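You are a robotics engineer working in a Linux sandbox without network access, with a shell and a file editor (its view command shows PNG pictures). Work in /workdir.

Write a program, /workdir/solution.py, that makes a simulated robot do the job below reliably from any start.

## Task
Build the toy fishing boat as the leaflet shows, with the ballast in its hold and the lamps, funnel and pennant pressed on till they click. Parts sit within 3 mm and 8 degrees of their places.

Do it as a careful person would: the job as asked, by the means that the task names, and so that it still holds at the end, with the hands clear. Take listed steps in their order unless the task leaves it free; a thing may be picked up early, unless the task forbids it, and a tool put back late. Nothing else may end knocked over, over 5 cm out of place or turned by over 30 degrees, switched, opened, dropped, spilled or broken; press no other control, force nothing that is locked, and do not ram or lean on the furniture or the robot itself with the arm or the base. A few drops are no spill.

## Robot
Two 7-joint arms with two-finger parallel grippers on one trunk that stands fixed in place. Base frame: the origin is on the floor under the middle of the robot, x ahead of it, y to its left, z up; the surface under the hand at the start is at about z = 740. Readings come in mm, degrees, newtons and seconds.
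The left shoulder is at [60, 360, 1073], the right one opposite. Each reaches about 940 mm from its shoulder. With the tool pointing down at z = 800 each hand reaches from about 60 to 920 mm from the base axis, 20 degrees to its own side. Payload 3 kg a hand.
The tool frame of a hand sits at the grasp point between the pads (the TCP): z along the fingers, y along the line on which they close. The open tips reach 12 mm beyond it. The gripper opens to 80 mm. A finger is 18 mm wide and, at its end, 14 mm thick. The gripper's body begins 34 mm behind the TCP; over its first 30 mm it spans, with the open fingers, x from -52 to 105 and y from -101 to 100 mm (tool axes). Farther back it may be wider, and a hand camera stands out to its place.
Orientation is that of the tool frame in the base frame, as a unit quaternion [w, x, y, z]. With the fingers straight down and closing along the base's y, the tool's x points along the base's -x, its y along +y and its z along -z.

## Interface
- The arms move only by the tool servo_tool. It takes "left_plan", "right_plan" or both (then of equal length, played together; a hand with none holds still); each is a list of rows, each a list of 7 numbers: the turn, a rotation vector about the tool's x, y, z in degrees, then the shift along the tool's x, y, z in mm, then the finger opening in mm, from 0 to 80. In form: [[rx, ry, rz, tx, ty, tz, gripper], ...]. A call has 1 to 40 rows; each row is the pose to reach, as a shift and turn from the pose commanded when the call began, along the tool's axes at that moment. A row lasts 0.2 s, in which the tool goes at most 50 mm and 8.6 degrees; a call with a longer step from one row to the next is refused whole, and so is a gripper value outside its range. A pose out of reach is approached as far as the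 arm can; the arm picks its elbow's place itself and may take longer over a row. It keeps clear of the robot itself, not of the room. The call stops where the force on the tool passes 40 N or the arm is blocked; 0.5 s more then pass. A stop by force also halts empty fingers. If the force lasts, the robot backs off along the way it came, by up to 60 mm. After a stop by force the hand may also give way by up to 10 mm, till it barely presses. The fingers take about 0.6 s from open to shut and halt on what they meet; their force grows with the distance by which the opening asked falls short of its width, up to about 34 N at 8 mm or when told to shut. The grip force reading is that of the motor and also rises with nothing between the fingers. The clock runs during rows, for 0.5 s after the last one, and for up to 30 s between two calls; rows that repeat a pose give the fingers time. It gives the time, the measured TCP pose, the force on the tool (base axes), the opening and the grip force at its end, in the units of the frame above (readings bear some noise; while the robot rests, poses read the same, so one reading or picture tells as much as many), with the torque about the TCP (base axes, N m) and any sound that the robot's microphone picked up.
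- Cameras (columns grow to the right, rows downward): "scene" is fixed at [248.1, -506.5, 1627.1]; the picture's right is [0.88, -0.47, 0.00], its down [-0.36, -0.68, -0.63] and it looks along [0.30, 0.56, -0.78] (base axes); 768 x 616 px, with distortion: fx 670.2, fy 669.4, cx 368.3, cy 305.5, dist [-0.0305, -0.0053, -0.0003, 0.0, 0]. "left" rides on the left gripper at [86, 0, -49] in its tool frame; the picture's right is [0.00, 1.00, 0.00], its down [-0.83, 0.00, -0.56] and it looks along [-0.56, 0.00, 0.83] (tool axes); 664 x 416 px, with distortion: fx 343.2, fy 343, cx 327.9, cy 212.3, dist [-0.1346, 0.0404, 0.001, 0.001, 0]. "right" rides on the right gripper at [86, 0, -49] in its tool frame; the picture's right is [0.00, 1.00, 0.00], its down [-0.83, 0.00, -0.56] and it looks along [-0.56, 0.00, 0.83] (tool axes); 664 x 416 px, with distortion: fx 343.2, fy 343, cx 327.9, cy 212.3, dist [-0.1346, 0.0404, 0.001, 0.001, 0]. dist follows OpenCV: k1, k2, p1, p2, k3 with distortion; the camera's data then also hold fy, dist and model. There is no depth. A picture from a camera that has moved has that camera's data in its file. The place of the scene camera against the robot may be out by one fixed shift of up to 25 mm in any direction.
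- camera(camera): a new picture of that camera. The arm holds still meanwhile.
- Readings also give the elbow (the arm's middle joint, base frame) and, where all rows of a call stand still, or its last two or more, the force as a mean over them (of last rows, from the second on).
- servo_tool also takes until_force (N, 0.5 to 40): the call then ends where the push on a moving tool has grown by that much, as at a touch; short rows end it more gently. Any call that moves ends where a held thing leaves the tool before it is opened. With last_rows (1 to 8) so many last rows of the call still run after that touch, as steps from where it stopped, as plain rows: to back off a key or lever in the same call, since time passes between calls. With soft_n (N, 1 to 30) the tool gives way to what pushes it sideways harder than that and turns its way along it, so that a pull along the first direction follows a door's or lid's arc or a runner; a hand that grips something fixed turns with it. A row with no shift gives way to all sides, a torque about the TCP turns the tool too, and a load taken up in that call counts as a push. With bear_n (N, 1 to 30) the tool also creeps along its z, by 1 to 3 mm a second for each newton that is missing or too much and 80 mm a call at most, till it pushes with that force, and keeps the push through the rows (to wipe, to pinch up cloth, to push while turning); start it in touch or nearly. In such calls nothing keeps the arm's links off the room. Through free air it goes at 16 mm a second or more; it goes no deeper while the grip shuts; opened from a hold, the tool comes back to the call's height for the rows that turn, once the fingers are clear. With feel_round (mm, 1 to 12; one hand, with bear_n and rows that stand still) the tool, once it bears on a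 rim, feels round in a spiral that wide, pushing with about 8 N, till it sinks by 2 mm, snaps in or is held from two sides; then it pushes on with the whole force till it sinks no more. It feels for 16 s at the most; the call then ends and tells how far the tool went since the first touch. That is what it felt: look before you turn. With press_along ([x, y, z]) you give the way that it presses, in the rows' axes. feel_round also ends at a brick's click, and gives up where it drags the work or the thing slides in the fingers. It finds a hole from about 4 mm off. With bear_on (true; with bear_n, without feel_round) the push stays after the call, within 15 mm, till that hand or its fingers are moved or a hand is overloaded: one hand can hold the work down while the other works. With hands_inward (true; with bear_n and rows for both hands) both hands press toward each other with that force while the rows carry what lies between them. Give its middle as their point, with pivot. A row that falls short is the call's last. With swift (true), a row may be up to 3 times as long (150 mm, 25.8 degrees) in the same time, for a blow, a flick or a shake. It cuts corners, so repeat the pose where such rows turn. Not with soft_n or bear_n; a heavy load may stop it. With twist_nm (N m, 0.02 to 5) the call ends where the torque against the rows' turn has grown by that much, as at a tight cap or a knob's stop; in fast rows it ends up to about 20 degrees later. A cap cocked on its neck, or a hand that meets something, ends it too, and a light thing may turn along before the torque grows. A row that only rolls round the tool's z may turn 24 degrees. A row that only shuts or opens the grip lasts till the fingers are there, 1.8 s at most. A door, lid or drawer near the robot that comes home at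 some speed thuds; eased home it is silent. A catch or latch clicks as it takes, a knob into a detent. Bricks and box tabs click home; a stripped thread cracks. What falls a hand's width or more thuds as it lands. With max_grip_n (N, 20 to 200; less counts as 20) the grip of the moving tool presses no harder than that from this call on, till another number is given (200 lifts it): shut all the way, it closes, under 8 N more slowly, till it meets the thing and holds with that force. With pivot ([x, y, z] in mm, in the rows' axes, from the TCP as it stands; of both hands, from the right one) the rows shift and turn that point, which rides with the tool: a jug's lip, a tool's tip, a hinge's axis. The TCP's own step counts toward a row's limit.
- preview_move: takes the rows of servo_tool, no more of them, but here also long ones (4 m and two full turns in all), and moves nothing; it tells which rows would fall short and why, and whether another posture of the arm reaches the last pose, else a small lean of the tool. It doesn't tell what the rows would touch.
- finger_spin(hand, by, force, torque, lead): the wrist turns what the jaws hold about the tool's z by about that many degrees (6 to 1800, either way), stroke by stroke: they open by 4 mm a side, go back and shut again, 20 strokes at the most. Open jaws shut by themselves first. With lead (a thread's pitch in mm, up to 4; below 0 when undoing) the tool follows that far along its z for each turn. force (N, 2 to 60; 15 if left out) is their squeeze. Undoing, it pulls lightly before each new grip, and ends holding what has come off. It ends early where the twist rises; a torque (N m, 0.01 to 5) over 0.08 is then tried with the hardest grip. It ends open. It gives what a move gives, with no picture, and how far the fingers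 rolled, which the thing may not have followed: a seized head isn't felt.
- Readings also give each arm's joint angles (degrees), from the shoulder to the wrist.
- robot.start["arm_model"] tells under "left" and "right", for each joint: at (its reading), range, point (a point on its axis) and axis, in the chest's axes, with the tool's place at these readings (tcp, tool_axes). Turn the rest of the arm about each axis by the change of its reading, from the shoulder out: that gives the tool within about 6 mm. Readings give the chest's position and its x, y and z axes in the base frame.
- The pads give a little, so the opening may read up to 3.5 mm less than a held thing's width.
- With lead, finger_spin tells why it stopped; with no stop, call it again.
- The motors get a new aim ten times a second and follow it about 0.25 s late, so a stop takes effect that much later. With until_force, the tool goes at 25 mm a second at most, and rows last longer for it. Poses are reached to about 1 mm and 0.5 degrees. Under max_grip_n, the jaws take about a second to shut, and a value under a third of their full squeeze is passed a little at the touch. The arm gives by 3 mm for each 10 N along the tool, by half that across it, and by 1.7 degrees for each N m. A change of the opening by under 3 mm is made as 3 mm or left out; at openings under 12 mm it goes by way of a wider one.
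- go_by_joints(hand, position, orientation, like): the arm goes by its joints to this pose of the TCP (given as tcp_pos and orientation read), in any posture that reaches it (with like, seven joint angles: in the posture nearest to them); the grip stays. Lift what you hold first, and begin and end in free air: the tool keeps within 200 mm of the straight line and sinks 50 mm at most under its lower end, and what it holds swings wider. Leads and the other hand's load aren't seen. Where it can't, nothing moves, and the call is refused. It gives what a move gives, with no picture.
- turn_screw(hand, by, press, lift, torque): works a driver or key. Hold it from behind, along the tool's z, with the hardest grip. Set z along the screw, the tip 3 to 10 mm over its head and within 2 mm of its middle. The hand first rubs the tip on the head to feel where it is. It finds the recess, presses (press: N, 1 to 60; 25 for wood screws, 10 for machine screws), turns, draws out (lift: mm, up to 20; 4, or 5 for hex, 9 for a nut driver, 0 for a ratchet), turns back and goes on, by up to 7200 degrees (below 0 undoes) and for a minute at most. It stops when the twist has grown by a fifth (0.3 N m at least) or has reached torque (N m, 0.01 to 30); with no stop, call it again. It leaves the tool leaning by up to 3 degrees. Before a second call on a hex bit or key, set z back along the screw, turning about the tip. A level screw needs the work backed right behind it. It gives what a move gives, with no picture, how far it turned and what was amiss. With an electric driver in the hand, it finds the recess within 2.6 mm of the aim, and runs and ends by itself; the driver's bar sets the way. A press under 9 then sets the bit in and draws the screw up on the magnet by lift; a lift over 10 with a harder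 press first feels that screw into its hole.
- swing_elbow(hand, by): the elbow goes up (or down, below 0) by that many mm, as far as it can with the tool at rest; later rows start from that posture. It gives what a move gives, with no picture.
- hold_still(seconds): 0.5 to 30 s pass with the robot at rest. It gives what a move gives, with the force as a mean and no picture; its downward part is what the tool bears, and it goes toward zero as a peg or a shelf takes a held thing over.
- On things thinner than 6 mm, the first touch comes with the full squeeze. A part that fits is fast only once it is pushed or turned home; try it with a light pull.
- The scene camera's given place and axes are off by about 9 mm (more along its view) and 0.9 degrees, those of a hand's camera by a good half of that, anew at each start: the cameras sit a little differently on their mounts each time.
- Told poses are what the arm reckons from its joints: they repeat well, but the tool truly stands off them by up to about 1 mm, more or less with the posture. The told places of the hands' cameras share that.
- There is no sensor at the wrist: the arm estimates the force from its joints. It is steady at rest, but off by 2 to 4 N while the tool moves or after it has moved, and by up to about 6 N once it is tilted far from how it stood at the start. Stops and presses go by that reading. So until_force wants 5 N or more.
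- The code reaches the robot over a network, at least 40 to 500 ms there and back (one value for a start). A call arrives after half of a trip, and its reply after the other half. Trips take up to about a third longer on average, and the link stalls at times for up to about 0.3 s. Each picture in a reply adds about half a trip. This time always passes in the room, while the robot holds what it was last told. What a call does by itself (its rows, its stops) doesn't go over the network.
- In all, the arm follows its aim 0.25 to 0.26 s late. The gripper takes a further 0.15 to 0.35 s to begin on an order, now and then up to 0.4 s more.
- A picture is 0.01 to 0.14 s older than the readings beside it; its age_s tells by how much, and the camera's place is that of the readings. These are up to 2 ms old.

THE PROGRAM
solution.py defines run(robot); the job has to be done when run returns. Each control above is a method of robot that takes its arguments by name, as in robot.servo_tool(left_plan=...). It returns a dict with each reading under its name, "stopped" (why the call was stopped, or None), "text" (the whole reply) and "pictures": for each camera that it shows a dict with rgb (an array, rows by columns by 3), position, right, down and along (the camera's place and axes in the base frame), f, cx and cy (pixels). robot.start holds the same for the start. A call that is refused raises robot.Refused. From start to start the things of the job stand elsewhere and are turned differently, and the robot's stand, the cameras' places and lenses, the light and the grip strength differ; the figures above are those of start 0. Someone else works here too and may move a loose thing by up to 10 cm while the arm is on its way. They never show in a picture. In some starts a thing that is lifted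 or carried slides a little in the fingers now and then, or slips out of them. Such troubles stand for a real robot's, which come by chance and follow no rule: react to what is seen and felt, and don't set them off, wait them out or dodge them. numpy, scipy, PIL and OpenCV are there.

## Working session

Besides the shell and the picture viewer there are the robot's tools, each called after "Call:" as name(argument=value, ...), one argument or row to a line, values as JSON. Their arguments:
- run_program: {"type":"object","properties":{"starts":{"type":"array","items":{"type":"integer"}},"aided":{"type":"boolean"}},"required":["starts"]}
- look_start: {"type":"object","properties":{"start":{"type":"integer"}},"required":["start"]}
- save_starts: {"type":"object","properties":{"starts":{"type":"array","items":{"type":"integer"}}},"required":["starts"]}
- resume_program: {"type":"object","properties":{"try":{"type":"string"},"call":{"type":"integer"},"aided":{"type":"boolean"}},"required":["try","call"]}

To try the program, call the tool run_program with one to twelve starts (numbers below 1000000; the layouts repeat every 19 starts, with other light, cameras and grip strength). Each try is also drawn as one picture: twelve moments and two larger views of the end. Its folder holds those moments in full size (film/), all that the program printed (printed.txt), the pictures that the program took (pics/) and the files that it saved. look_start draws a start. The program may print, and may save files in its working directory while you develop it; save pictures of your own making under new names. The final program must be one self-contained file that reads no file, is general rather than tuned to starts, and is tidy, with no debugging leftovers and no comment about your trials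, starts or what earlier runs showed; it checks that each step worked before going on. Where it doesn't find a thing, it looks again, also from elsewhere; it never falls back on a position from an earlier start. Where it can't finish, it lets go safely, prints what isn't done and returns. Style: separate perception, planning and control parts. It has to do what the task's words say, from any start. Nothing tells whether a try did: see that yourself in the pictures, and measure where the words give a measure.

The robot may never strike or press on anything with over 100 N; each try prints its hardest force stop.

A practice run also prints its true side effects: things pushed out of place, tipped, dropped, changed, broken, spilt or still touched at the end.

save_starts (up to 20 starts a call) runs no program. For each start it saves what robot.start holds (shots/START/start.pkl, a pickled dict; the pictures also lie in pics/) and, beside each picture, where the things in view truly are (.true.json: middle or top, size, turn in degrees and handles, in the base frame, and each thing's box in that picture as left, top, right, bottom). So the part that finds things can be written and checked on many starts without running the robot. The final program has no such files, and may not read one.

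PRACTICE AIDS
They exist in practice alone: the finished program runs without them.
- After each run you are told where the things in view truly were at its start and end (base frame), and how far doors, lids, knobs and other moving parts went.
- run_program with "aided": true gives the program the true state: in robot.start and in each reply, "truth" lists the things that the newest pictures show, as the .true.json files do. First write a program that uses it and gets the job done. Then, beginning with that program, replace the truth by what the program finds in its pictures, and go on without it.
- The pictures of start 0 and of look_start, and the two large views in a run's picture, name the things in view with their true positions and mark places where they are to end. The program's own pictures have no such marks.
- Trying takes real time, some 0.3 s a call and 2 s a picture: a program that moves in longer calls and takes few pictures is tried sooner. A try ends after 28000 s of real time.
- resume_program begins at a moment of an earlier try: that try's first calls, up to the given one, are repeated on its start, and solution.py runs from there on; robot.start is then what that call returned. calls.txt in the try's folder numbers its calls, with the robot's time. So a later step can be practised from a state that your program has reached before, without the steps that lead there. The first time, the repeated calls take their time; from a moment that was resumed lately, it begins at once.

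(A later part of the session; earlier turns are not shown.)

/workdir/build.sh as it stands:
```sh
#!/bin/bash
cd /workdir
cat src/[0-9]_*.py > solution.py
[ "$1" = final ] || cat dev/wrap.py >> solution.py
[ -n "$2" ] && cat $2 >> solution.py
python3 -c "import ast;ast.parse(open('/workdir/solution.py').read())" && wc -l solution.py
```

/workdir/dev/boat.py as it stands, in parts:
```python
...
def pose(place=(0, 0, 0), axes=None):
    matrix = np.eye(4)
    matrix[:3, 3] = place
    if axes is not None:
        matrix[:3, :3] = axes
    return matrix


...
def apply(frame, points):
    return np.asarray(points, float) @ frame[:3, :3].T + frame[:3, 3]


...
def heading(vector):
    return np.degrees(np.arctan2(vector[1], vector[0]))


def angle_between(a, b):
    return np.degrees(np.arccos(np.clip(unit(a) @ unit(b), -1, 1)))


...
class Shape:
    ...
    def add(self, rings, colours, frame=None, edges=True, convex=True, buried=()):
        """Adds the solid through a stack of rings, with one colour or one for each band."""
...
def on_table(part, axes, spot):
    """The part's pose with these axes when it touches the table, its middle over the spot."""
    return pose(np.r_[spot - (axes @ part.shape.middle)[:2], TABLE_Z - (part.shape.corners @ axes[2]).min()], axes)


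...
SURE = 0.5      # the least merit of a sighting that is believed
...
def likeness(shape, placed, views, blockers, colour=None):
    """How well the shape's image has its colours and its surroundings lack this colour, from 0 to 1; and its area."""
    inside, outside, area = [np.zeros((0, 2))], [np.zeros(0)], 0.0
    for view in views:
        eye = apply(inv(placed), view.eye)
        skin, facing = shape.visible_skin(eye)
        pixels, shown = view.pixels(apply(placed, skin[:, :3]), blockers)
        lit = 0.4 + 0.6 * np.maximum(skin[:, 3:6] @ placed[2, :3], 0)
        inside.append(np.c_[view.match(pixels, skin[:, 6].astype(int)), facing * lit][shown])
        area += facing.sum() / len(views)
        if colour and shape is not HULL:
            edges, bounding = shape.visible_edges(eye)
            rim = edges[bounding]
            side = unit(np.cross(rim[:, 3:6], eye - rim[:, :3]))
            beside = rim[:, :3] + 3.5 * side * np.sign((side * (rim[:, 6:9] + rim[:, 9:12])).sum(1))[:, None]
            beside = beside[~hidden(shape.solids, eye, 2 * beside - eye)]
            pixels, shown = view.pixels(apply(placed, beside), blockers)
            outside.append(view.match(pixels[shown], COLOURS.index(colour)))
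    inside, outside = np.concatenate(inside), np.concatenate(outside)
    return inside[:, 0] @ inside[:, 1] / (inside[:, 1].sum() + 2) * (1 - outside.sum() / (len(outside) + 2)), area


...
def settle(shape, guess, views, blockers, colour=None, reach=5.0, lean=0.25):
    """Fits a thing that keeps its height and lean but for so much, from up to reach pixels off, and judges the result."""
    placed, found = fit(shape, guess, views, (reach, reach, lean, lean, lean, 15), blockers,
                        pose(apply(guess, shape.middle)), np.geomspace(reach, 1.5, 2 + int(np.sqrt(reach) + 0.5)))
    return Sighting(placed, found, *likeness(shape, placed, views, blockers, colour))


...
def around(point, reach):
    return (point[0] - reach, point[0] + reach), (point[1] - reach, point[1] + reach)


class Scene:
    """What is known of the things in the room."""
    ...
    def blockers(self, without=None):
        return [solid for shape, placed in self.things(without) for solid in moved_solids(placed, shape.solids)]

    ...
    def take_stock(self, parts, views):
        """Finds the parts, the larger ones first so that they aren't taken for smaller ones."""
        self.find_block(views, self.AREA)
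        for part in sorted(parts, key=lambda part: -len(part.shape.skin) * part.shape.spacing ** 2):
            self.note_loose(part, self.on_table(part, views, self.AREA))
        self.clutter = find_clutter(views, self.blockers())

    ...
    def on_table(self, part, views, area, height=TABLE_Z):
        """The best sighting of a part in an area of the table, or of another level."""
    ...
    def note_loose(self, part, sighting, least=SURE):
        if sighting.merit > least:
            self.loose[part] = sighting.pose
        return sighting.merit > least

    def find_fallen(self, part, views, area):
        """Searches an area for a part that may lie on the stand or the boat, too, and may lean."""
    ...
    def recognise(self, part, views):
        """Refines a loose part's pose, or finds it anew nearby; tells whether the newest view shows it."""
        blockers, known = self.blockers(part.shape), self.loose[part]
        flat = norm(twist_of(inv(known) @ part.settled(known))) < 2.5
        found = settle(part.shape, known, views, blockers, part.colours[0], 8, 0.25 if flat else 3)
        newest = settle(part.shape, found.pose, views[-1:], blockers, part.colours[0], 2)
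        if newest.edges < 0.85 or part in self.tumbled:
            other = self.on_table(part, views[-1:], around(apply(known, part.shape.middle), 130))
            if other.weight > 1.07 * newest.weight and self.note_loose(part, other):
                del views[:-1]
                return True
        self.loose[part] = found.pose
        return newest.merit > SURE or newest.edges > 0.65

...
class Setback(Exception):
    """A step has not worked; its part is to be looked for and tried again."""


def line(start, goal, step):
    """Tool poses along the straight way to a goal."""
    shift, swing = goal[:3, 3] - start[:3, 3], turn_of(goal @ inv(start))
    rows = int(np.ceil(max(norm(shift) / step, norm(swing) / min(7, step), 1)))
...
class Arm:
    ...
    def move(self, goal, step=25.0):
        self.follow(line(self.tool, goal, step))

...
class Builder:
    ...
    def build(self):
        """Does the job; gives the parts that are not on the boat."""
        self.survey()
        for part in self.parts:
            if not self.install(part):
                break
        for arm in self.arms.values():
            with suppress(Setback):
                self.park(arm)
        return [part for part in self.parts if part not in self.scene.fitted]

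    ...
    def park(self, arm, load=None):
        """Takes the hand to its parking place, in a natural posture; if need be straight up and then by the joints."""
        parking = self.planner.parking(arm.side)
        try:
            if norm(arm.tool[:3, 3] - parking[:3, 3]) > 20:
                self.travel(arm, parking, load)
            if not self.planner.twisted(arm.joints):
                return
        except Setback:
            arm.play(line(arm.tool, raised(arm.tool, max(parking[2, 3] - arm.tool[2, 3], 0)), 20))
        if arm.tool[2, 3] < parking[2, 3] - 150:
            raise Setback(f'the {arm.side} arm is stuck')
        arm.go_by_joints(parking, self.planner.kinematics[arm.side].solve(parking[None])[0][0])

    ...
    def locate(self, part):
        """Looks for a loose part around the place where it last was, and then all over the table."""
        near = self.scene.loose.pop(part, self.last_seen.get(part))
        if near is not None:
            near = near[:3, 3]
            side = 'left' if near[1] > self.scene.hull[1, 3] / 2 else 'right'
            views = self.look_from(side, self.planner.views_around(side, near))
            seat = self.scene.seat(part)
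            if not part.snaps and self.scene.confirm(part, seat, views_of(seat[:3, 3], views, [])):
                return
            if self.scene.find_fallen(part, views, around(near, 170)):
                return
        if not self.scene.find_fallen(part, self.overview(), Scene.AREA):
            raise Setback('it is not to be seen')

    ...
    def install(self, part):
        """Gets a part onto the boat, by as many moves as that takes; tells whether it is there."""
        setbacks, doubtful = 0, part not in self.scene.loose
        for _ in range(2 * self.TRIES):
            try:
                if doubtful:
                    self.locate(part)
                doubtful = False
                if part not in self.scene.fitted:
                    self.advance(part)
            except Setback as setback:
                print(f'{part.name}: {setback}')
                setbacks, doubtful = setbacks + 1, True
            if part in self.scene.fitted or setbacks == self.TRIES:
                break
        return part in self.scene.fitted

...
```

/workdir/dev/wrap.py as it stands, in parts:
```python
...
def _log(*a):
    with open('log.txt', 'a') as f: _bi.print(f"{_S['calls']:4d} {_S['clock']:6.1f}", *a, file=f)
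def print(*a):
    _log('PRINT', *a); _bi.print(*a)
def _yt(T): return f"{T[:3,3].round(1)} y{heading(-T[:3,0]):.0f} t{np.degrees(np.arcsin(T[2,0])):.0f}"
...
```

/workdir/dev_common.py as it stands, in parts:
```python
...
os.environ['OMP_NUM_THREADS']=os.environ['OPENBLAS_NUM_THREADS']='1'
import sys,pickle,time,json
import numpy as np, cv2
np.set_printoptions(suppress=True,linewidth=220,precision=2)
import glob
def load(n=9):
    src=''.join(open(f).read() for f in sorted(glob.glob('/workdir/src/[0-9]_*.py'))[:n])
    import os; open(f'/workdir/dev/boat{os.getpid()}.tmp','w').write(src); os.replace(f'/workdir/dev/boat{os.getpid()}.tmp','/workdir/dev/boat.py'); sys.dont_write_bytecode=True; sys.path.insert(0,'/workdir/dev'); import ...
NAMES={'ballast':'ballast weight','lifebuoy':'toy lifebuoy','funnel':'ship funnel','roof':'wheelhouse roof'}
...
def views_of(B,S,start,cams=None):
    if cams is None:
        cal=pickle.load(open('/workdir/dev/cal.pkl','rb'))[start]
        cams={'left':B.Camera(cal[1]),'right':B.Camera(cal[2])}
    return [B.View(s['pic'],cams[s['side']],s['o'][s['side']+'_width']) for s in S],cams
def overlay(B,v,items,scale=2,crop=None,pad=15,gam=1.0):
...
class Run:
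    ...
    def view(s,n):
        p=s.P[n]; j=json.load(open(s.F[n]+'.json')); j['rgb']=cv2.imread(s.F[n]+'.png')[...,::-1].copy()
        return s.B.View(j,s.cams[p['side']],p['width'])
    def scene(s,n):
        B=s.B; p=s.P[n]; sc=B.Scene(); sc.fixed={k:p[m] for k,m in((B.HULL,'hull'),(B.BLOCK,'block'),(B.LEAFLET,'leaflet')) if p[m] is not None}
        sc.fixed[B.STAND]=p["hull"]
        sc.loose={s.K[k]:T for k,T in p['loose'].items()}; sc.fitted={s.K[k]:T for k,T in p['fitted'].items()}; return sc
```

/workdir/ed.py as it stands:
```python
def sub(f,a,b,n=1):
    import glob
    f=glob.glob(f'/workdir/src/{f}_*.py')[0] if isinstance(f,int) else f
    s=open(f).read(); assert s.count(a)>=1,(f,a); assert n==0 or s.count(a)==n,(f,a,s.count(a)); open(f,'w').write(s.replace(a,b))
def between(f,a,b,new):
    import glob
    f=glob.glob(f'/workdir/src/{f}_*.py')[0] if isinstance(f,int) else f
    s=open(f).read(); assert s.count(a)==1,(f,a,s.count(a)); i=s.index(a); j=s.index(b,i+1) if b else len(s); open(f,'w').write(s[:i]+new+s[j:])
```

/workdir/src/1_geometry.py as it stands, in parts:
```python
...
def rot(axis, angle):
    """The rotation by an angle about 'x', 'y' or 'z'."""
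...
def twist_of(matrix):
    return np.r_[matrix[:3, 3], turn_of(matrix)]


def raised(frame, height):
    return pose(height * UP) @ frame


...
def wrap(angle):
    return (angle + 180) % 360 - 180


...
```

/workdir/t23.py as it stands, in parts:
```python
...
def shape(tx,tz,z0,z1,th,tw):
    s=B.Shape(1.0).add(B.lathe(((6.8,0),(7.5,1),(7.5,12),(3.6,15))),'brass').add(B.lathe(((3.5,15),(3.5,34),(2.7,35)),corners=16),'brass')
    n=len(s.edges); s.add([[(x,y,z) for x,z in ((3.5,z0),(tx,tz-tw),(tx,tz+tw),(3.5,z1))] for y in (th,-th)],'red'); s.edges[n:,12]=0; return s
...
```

View /workdir/v/a.png

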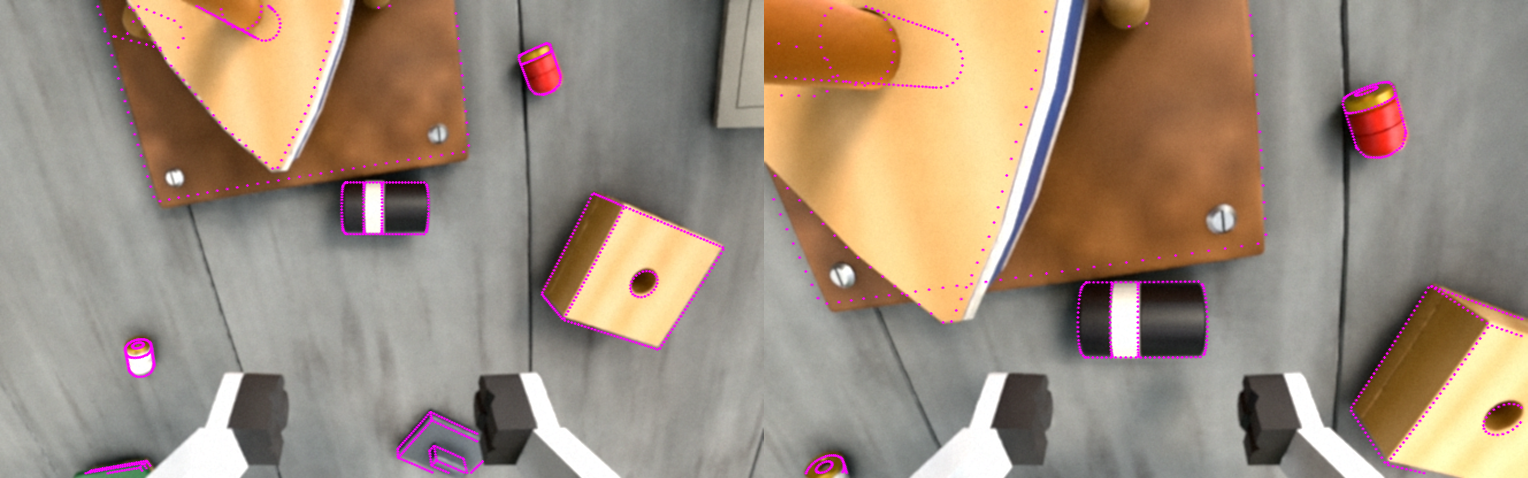

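```bash
cd /workdir && cat > t31.py <<'E'
from dev_common import *
B=load(); R=Run(B,'030_start8'); ks=sorted(R.P); V=[R.view(k) for k in ks if k<=34]; sc=R.scene(ks[len(V)]); p=R.K['roof lamp']
ims=[]; print(sc.fixed[B.LEAFLET][:3,3],B.heading(sc.fixed[B.LEAFLET][:3,0]))
for T in (sc.loose[p], R.scene(338).loose[p]):
    near=B.views_of(B.apply(T,p.shape.middle)+[-6,0,3],V,sc.blockers(p.shape)); s=B.settle(p.shape,T,near,sc.blockers(p.shape),'white'); print(T[:3,3],len(near),s.edges,s.colours,s.area,s.weight)
    if not near: near=B.views_of(T[:3,3],V,[])
    row=[cv2.resize(overlay(B,v,[(p.shape,T)],6,pad=25),(330,330)) for v in near]; row+= [row[0]*0]*(3-len(row)); ims.append(np.hstack(row))
cv2.imwrite('v/a.png',np.vstack(ims))
f=B.settle
def st(*a,**k):
    r=f(*a,**k); print('  ',r.pose[:3,3].round(),len(a[2]),round(r.edges,2),round(r.colours,2),round(r.area,1),round(r.weight,2)); return r
B.settle=st; del sc.loose[p]; sc.on_table(p,V,sc.AREA)
E
python3 t31.py
```

```text
[831.46 -12.79 739.9 ] 1.0511158836360417
[868.92 184.25 747.  ] 0 0.0 0.0 0.0 0.0
[743.29  56.19 747.  ] 3 0.49299719887955185 0.7646860697276815 253.94402989809123 5.624177493141315
   [742.  56. 747.] 3 0.59 0.77 258.5 6.22
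   [741.  76. 747.] 3 0.4 0.52 258.8 4.2
   [744.  67. 740.] 3 0.33 0.67 208.1 3.96
   [742.  68. 740.] 3 0.38 0.71 207.1 4.4
   [1022.  581.  740.] 1 0.62 0.56 260.6 5.46
   [1015.  574.  740.] 1 0.68 0.54 260.2 5.6
   [875. 184. 747.] 1 0.56 0.67 263.0 5.71
   [869. 184. 747.] 1 0.68 0.66 266.3 6.27
   [865. 202. 747.] 1 0.53 0.01 254.0 0.73
   [884. 185. 747.] 1 0.42 0.59 264.8 4.65
   [889. 185. 747.] 1 0.39 0.62 264.8 4.58
   [874. 201. 747.] 1 0.39 0.02 251.2 0.88
```

View /workdir/v/a.png

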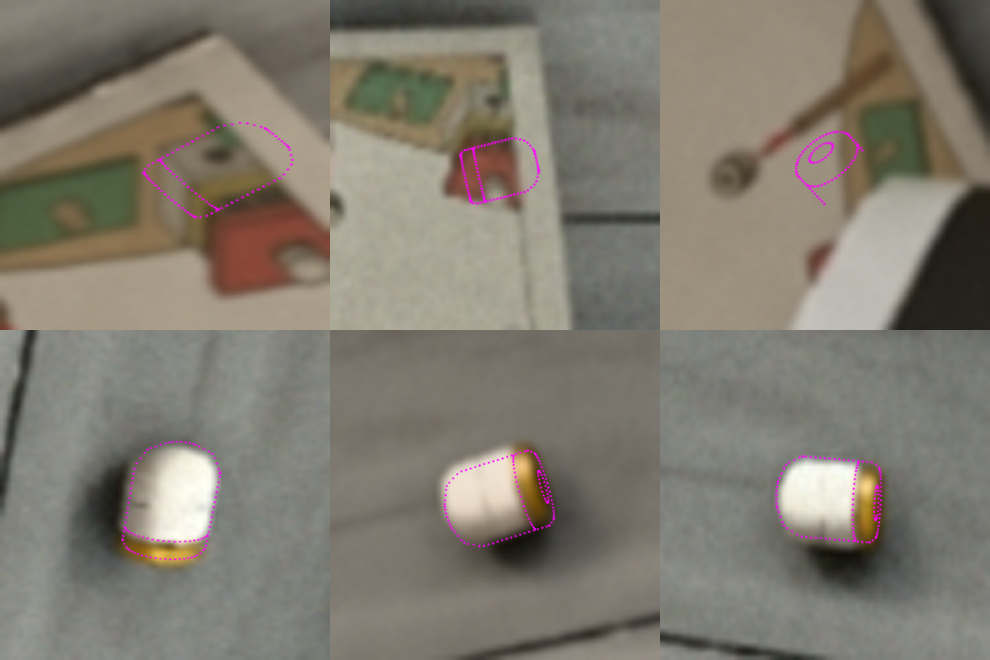

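```bash
cd /workdir && grep -n -A22 "^def hidden" src/1_geometry.py; cat >> t31.py <<'E'
ims=[]
def st(*a,**k):
    r=f(*a,**k)
    if r.pose[0,3]>800 and r.colours>.5 and len(ims)<4: ims.append(overlay(B,a[2][0],[(p.shape,r.pose),(B.LEAFLET,sc.fixed[B.LEAFLET])],1,'all'))
    return r
B.settle=st; sc.on_table(p,V,sc.AREA); cv2.imwrite('v/a.png',np.hstack([ims[0],ims[3]]))
E
python3 t31.py >/dev/null
```

```text
108:def hidden(solids, eye, points, skin=0.1):
109-    """Which points lie behind one of the convex solids (rows of planes), seen from the eye."""
110-    result = np.zeros(len(points), bool)
111-    for planes in solids:
112-        start = planes[:, :3] @ eye - planes[:, 3] + skin
113-        end = points @ planes[:, :3].T - planes[:, 3] + skin
114-        near = np.flatnonzero(~((start > 0) & (end > 0)).any(1) & ~result)
115-        end = end[near]
116-        cut = start / np.where(start == end, 1e-9, start - end)
117-        enters = np.where((start > 0) & (end <= 0), cut, 0).max(1, initial=0)
118-        leaves = np.where((start <= 0) & (end > 0), cut, 1).min(1, initial=1)
119-        result[near] = enters < leaves
120-    return result
121-
122-
123-def moved_solids(frame, solids):
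124-    result = []
125-    for planes in solids:
126-        normals = planes[:, :3] @ frame[:3, :3].T
127-        result.append(np.c_[normals, planes[:, 3] + normals @ frame[:3, 3]])
128-    return result
129-
130-
```

View /workdir/v/a.png

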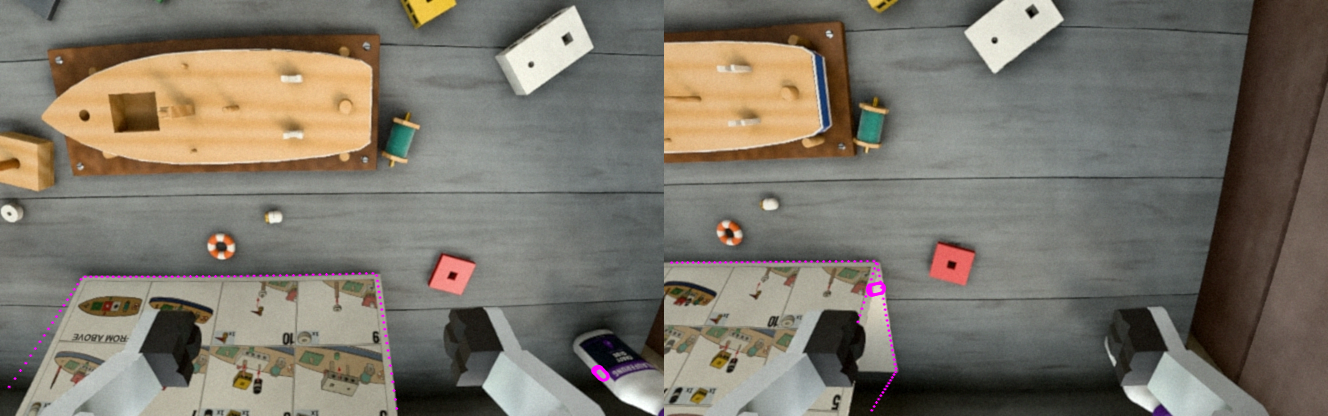

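```bash
cd /workdir && cat t11.py t20.py; ls runs | tail -32 | tr '\n' ' '; du -sh runs; df -h . | tail -1
```

```text
from dev_common import *
B=load(); R=Run(B,sys.argv[1]); calls=list(R.P)[:14]; print(calls)
V=[R.view(c) for c in calls]; last=R.scene(list(R.P)[14]); sc=B.Scene(); sc.fixed={k:v for k,v in last.fixed.items() if k is not B.BLOCK}
t=time.time(); K=list(R.K.values()); sc.take_stock(K,V); print(time.time()-t)
for p in K: print(p.name, sc.loose[p][:3,3] if p in sc.loose else None)
from dev_common import *
import re
B=load(); inv=np.linalg.inv
for name in sys.argv[1:]:
    R=Run(B,name); L=open(R.dir+'/log.txt').read(); C=list(R.P); t0=time.time(); n_=0; Z=[]
    for m in re.finditer(r'^\s*(\d+) +[\d.]+ (recognise|find_fallen) (.*?) (True|False)',L,re.M):
        c,n=int(m[1]),m[3]; p=R.K[n]; tt=R.P[c]['truth'].get(NAMES.get(n,n))
        if not tt: continue
        sc=R.scene(c); n_+=1
        if m[2]=='recognise': ok=sc.recognise(p,[R.view(c)])
        else: sc.loose.pop(p,0); ok=sc.find_fallen(p,[R.view(k) for k in C[C.index(c)-2:C.index(c)+1]],B.around(tt['centre'],170))
        T=sc.loose.get(p,np.eye(4)); e=B.apply(T,p.shape.middle)-tt['centre']; a=B.angle_between(T[:3,2],B.UP)-tt['tilt']
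        if not ok or np.linalg.norm(e)>2.5 or abs(a)>6: print(name,c,m[2],n,ok,e,round(a))
    print(n_,time.time()-t0)
016_start2 016_start5 017_start2 018_start2 019_start2 020_start2 021_start2 022_start2 023_start0 024_start0 025_start1 025_start3 025_start4 026_start2 026_start3 026_start4 027_start4 027_start5 027_start6 027_start7 028_start3 028_start4 028_start5 028_start6 029_start4 029_start5 030_start10 030_start11 030_start12 030_start7 030_start8 030_start9 1.9G	runs
/dev/vda        252G  3.7G   78G   5% /
```

```bash
cd /workdir && cat > t32.py <<'E'
# survey regression
from dev_common import *
B=load()
for name in sys.argv[1:]:
    R=Run(B,name); calls=list(R.P)[:14]
    if len(R.P)<15: continue
    V=[R.view(c) for c in calls]; last=R.scene(list(R.P)[14]); sc=B.Scene(); sc.fixed={k:v for k,v in last.fixed.items() if k is not B.BLOCK}
    truth={}
    for c in calls: truth.update(R.P[c]['truth'])
    t=time.time(); K=list(R.K.values()); sc.take_stock(K,V); out=[]
    for p in K:
        tt=truth.get(NAMES.get(p.name,p.name))
        if p not in sc.loose: out.append(p.name+' MISSED')
        elif tt:
            e=np.linalg.norm(B.apply(sc.loose[p],p.shape.middle)-tt['centre']); a=B.angle_between(sc.loose[p][:3,2],B.UP)-tt['tilt']
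            if e>4 or abs(a)>8: out.append(f'{p.name} off {e:.0f} {a:.0f}')
    print(name,len(truth),out,f'{time.time()-t:.0f}s',flush=True)
E
python3 - <<'E'
from ed import *
sub(3,"        area += facing.sum() / len(views)\n","        area += facing[shown].sum() / len(views)\n")
E
export OMP_NUM_THREADS=1 OPENBLAS_NUM_THREADS=1
(python3 t32.py 024_start0 025_start1 025_start3 025_start4 026_start2 026_start3 027_start4 027_start5 027_start6 > /tmp/a.txt 2>&1 &) ; sleep 3; python3 t32.py 027_start7 028_start3 029_start5 030_start7 030_start8 030_start9 030_start10 030_start11 030_start12; sleep 10; cat /tmp/a.txt
```

```text
027_start7 18 [] 33s
029_start5 18 [] 39s
030_start7 18 [] 24s
030_start8 18 [] 23s
030_start9 17 [] 27s
030_start10 18 ['lifebuoy MISSED'] 30s
030_start11 17 [] 32s
030_start12 17 [] 28s
Traceback (most recent call last):
  File "/workdir/t32.py", line 5, in <module>
    R=Run(B,name); calls=list(R.P)[:14]
  File "/workdir/dev_common.py", line 39, in __init__
    s.B=B; s.dir=glob.glob(f'/workdir/runs/{name}*')[0]; s.P={p['call']:p for p in pickle.load(open(s.dir+'/pics.pkl','rb'))}; s.K={p.name:p for p in B.kit()}
                                                                                               ~~~~^^^^^^^^^^^^^^^^^^^^^^^^
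FileNotFoundError: [Errno 2] No such file or directory: '/workdir/runs/024_start0/pics.pkl'
```

```bash
cd /workdir && export OMP_NUM_THREADS=1 OPENBLAS_NUM_THREADS=1; ls runs/*/pics.pkl | cut -d/ -f2 | tr '\n' ' '; (python3 t32.py 025_start1 025_start3 025_start4 026_start2 026_start3 027_start4 027_start5 027_start6 > /tmp/a.txt 2>&1 &) ; cat > t31.py <<'E'
from dev_common import *
B=load(); R=Run(B,'030_start10'); ks=sorted(R.P); V=[R.view(k) for k in ks if k<=34]; sc=R.scene(ks[len(V)]); p=R.K['lifebuoy']
ims=[]
T=R.scene(236).loose[p]
near=B.views_of(B.apply(T,p.shape.middle),V,sc.blockers(p.shape)); s=B.settle(p.shape,T,near,sc.blockers(p.shape),'orange'); print(T[:3,3],len(near),s.edges,s.colours,s.area,s.weight)
row=[cv2.resize(overlay(B,v,[(p.shape,s.pose)],6,pad=25),(330,330)) for v in near]; ims.append(np.hstack(row))
R=Run(B,'030_start9'); sc=R.scene(382); p=R.K['mast']; v=R.view(382); b=sc.blockers(p.shape)
s=B.settle(p.shape,sc.loose[p],[v],b,'brown',2); o=sc.on_table(p,[v],B.around(sc.loose[p][:3,3],130)); sc.tumbled.add(p);  o2=sc.on_table(p,[v],B.around(sc.loose[p][:3,3],130))
for x in (s,o,o2): print(x.pose[:3,3],x.pose[2,2],x.edges,x.colours,x.area,x.weight)
ims.append(np.hstack([cv2.resize(overlay(B,v,[(p.shape,x.pose)],3,pad=45),(330,330)) for x in (s,o,o2)]))
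cv2.imwrite('v/a.png',np.vstack(ims))
E
sleep 2; python3 t31.py
```

```text
015_start2 016_start0 016_start2 016_start5 023_start0 025_start1 025_start3 025_start4 026_start2 026_start3 026_start4 027_start4 027_start5 027_start6 027_start7 028_start3 028_start4 028_start5 028_start6 029_start4 029_start5 030_start10 030_start11 030_start12 030_start7 030_start8 030_start9 [787.62  17.95 739.97] 3 0.46075085324232085 0.5769539449334434 274.59231360924116 4.872804619208027
[ 759.64 -254.54  747.94] 0.9999997728765772 0.8977272727272727 0.7981014951813651 97.41431640543597 5.285065653563335
[ 775.59 -262.39  748.  ] 0.999999984883046 0.3258426966292135 0.5546334927746934 115.75462545953654 2.8439527927907826
[ 754.78 -239.92  746.  ] 3.541734094484974e-06 0.5510204081632653 0.7762329683805086 83.52841647847978 3.8398440236740483
```

View /workdir/v/a.png

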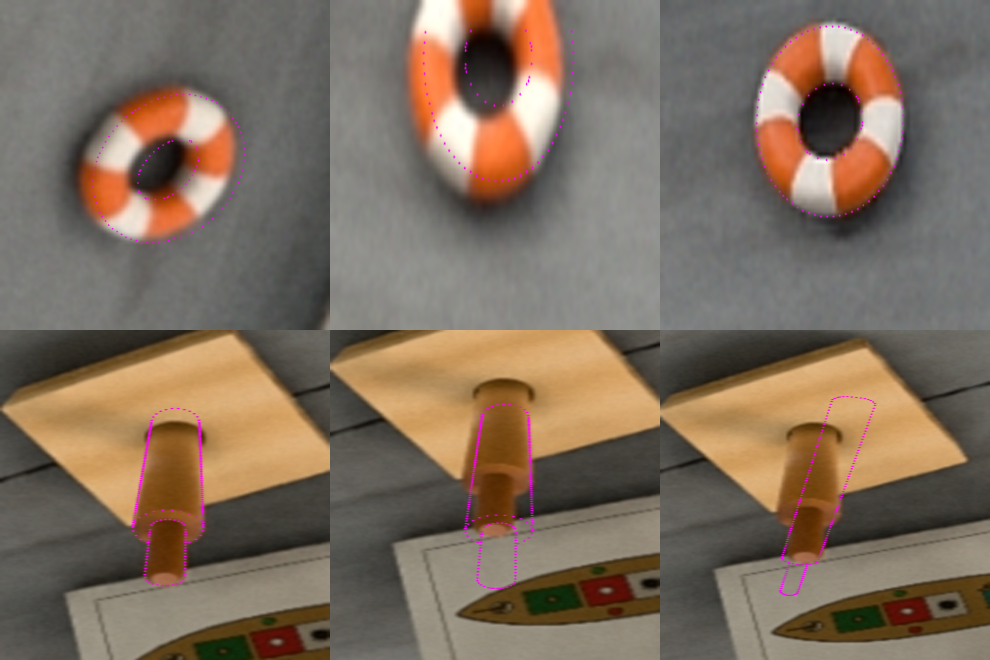

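```bash
cd /workdir && cat /tmp/a.txt; python3 - <<'E'
from ed import *
sub(3,"""            if other.weight > 1.07 * newest.weight and self.note_loose(part, other):
                del views[:-1]
                return True
        self.loose[part] = found.pose
""","""            if other.weight > 1.07 * newest.weight and self.note_loose(part, other, max(SURE, newest.merit - 0.1)):
                del views[:-1]
                return True
        idle_spin = 0 if part.turns else twist_of(inv(known) @ found.pose)[5]
        self.loose[part] = found.pose @ pose(axes=rot('z', -idle_spin))
""")
sub(5,'''    """A step has not worked; its part is to be looked for and tried again."""
''','''    """A step has not worked; its part is to be looked for and tried again."""


# A reckoning that pictures leave without data counts as a setback, too.
SETBACKS = (Setback, ValueError, IndexError)
''')
sub(6,"""            except Setback as setback:
                print(f'{part.name}: {setback}')""","""            except SETBACKS as setback:
                print(f'{part.name}: {setback}')""")
sub(6,"""        except Setback:
            self.planner.failures.append""","""        except SETBACKS:
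            self.planner.failures.append""")
sub(6,"""                with suppress(Setback):
                    arm.move(raised(arm.tool, 15), 4)""","""                with suppress(*SETBACKS):
                    arm.move(raised(arm.tool, 15), 4)""")
sub(6,"""    except Setback as setback:
        missing =""","""    except SETBACKS as setback:
        missing =""")
sub(6,"            if self.scene.find_fallen(part, views, around(near, 170)):","            if views and self.scene.find_fallen(part, views, around(near, 170)):")
s=open('dev/wrap.py').read()
s=s.replace("    _log('PRINT', *a); _bi.print(*a)","    import sys\n    _log('PRINT', *a); _bi.print(*a)\n    if sys.exc_info()[0] not in (None, Setback): _log('PRINT', _tb.format_exc()[-900:])")
open('dev/wrap.py','w').write(s)
E
./build.sh; sed -n 1,238p src/1_geometry.py
```

```text
025_start1 18 [] 40s
2046 solution.py
"""Builds the toy fishing boat from its leaflet with two arms and their hand cameras.

The file has five parts: geometry, the kit's shapes, perception, planning and control.
Lengths are in mm, angles in degrees, forces in N; a pose is a 4 x 4 matrix.
"""
from contextlib import suppress
from dataclasses import dataclass, field, replace
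from functools import cached_property
from heapq import heappop, heappush
from itertools import count, islice, product
from operator import itemgetter

import cv2
import numpy as np
from numpy.linalg import inv, norm
from scipy.spatial import cKDTree
from scipy.spatial.transform import Rotation

# ======================================================================================
# Geometry
# ======================================================================================

UP = np.array([0.0, 0.0, 1.0])
DOWN = np.diag([-1.0, 1.0, -1.0])


def rot(axis, angle):
    """The rotation by an angle about 'x', 'y' or 'z'."""
    i, j = {'x': (1, 2), 'y': (2, 0), 'z': (0, 1)}[axis]
    c, s = np.cos(np.radians(angle)), np.sin(np.radians(angle))
    matrix = np.eye(3)
    matrix[i, i], matrix[i, j], matrix[j, i], matrix[j, j] = c, -s, s, c
    return matrix


def turn(vector):
    return Rotation.from_rotvec(vector, degrees=True).as_matrix()


def turn_of(matrix):
    return Rotation.from_matrix(matrix[..., :3, :3]).as_rotvec(degrees=True)


def pose(place=(0, 0, 0), axes=None):
    matrix = np.eye(4)
    matrix[:3, 3] = place
    if axes is not None:
        matrix[:3, :3] = axes
    return matrix


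def twist(vector):
    """The pose made of a shift and a rotation vector."""
    return pose(vector[:3], turn(vector[3:]))


def twist_of(matrix):
    return np.r_[matrix[:3, 3], turn_of(matrix)]


def raised(frame, height):
    return pose(height * UP) @ frame


def apply(frame, points):
    return np.asarray(points, float) @ frame[:3, :3].T + frame[:3, 3]


def unit(vectors):
    return vectors / np.maximum(norm(vectors, axis=-1, keepdims=True), 1e-9)


def heading(vector):
    return np.degrees(np.arctan2(vector[1], vector[0]))


def angle_between(a, b):
    return np.degrees(np.arccos(np.clip(unit(a) @ unit(b), -1, 1)))


def wrap(angle):
    return (angle + 180) % 360 - 180


def aim(yaw, tilt=0.0, roll=0.0):
    """Tool axes: fingers down, turned by yaw, the camera's side lifted by tilt."""
    return rot('z', yaw) @ rot('y', tilt) @ rot('x', roll) @ DOWN


def circle(radius, z, middle=(0, 0), corners=24, phase=0.0):
    a = (np.arange(corners) + phase) * 2 * np.pi / corners
    return np.c_[middle[0] + radius * np.cos(a), middle[1] + radius * np.sin(a), np.full(corners, z)]


def rectangle(length, width, z, middle=(0, 0)):
    return np.array([[middle[0] + i * length / 2, middle[1] + j * width / 2, z]
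                     for i, j in ((1, -1), (1, 1), (-1, 1), (-1, -1))])


def box(length, width, bottom, top, middle=(0, 0)):
    return [rectangle(length, width, z, middle) for z in (bottom, top)]


def lathe(profile, middle=(0, 0), corners=24, phase=0.0):
    return [circle(radius, z, middle, corners, phase) for radius, z in profile]


def hidden(solids, eye, points, skin=0.1):
    """Which points lie behind one of the convex solids (rows of planes), seen from the eye."""
    result = np.zeros(len(points), bool)
    for planes in solids:
        start = planes[:, :3] @ eye - planes[:, 3] + skin
        end = points @ planes[:, :3].T - planes[:, 3] + skin
        near = np.flatnonzero(~((start > 0) & (end > 0)).any(1) & ~result)
        end = end[near]
        cut = start / np.where(start == end, 1e-9, start - end)
        enters = np.where((start > 0) & (end <= 0), cut, 0).max(1, initial=0)
        leaves = np.where((start <= 0) & (end > 0), cut, 1).min(1, initial=1)
        result[near] = enters < leaves
    return result


def moved_solids(frame, solids):
    result = []
    for planes in solids:
        normals = planes[:, :3] @ frame[:3, :3].T
        result.append(np.c_[normals, planes[:, 3] + normals @ frame[:3, 3]])
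    return result


class Shape:
    """A thing in its own frame: convex solids, edge samples and coloured surface samples."""

    def __init__(self, spacing=2.0, rounding=0.0):
        self.spacing, self.rounding = spacing, rounding
        self.solids, self.corners = [], np.zeros((0, 3))
        self.edges = np.zeros((0, 15))   # point, piece of edge, both normals, is sharp, is wood's rim, rounding
        self.skin = np.zeros((0, 7))     # point, normal, colour

    def _edge(self, a, b, normal_a, normal_b, sharp, wooden=False):
        pieces = max(1, round(norm(b - a) / self.spacing))
        points = a + (b - a) * ((np.arange(pieces) + 0.5) / pieces)[:, None]
        rest = np.r_[(b - a) / pieces, normal_a, normal_b, sharp, wooden, self.rounding * (normal_a @ normal_b < 0.5)]
        return np.c_[points, np.tile(rest, (pieces, 1))]

    def _cover(self, faces):
        """Spreads samples evenly over faces, each given as (corners, normal, colour)."""
        fans = [(np.array([c[0], c[i], c[i + 1]]), np.r_[normal, COLOURS.index(colour)])
                for c, normal, colour in faces for i in range(1, len(c) - 1)]
        triangles, data = np.array([f[0] for f in fans]), np.array([f[1] for f in fans])
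        sides = triangles[:, 1:] - triangles[:, :1]
        area = np.cumsum(norm(np.cross(sides[:, 0], sides[:, 1]), axis=1) / 2)
        k = np.arange(int(area[-1] / self.spacing ** 2)) + 0.5
        which = np.searchsorted(area, k * self.spacing ** 2)
        share = (k[:, None] * [0.7548776662, 0.5698402910]) % 1
        share = np.where(share.sum(1, keepdims=True) > 1, 1 - share, share)
        points = triangles[which, 0] + (sides[which] * share[:, :, None]).sum(1)
        self.skin = np.r_[self.skin, np.c_[points, data[which]]]

    def add(self, rings, colours, frame=None, edges=True, convex=True, buried=()):
        """Adds the solid through a stack of rings, with one colour or one for each band."""
        rings = apply(np.eye(4) if frame is None else frame, rings)
        bands, sides = len(rings) - 1, rings.shape[1]
        colours = [colours] * bands if isinstance(colours, str) else colours
        ahead = np.roll(rings, -1, 1)
        normals = unit(np.cross(ahead[1:] - rings[:-1], rings[1:] - ahead[:-1]))
        up = unit(np.cross(rings[0], ahead[0]).sum(0))
        faces = [([rings[k, i], ahead[k, i], ahead[k + 1, i], rings[k + 1, i]], normals[k, i], colours[k])
                 for k in range(bands) for i in range(sides)]
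        if convex:
            faces += [(rings[0], -up, colours[0]), (rings[-1], up, colours[-1])]
            planes = np.array([np.r_[normal, normal @ corners[0]] for corners, normal, _ in faces])
            self.solids.append(planes[np.unique(planes.round(3), axis=0, return_index=True)[1]])
        self._cover(faces)
        self.corners = np.r_[self.corners, rings.reshape(-1, 3)]
        found = [self.edges]
        for k, i in product(range(bands + 1), range(sides)) if edges else ():
            below = normals[k - 1, i] if k or not convex else -up
            above = normals[k % bands, i] if k < bands or not convex else up
            painted = 0 < k < bands and colours[k - 1] != colours[k]
            if k not in buried:
                found.append(self._edge(rings[k, i], ahead[k, i], below, above, painted or below @ above < 0.5))
            if k < bands:
                left, right = normals[k, i - 1], normals[k, i]
                found.append(self._edge(rings[k, i], rings[k + 1, i], left, right, left @ right < 0.5))
        self.edges = np.vstack(found)
        return self

    def outline(self, ring, normal, wooden=False):
        normal = np.array(normal, float)
        self.edges = np.vstack([self.edges] + [self._edge(a, b, normal, normal, True, wooden)
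                                               for a, b in zip(ring, np.roll(ring, -1, 0))])
        return self

    def hole(self, ring, normal=UP):
        """Cuts a convex opening into a flat face."""
        offsets = self.skin[:, None, :3] - ring
        sides = np.cross(np.roll(ring, -1, 0) - ring, offsets) @ normal
        inside = ((sides > 0).all(1) | (sides < 0).all(1)) & (abs(offsets[:, 0] @ normal) < 0.2)
        self.skin = self.skin[~inside]
        return self.outline(ring, normal)

    def join(self, other, placed):
        """Takes over the solids and edges of another shape in this pose."""
        vectors = other.edges[:, 3:12].reshape(-1, 3, 3) @ placed[:3, :3].T
        edges = np.c_[apply(placed, other.edges[:, :3]), vectors.reshape(-1, 9), other.edges[:, 12:]]
        self.solids, self.edges = self.solids + moved_solids(placed, other.solids), np.r_[self.edges, edges]
        return self

    def visible_edges(self, eye):
        """The edge samples that show from the eye, and which of them bound the thing's image."""
        sight = unit(eye - self.edges[:, :3])
        a, b = (sight * self.edges[:, 6:9]).sum(1), (sight * self.edges[:, 9:12]).sum(1)
        index = np.flatnonzero(np.where(self.edges[:, 12] > 0, np.maximum(a, b) > 0.1, a * b < 0))
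        index = index[~hidden(self.solids, eye, self.edges[index, :3])]
        edges, bounding = self.edges[index], (a * b < 0)[index]
        outward, sideways = edges[:, 6:9] + edges[:, 9:12], np.cross(edges[:, 3:6], sight[index])
        seen = np.where(bounding[:, None], sideways * (sideways * outward).sum(1, keepdims=True), outward)
        edges[:, :3] += edges[:, 14:] * (unit(seen) - outward)
        return edges, bounding

    def visible_skin(self, eye, most=400):
        """Surface samples that face the eye, and how squarely they do."""
        skin = self.skin[::1 + len(self.skin) // (3 * most)]
        facing = (unit(eye - skin[:, :3]) * skin[:, 3:6]).sum(1)
        index = np.flatnonzero(facing > 0.15)
        index = index[~hidden(self.solids, eye, skin[index, :3])]
        return skin[index], facing[index]

    @cached_property
    def middle(self):
        return (self.corners.min(0) + self.corners.max(0)) / 2

    @cached_property
    def cloud(self):
        return np.r_[self.skin[:, :3], self.corners, self.edges[self.edges[:, 12] > 0, :3]]
```

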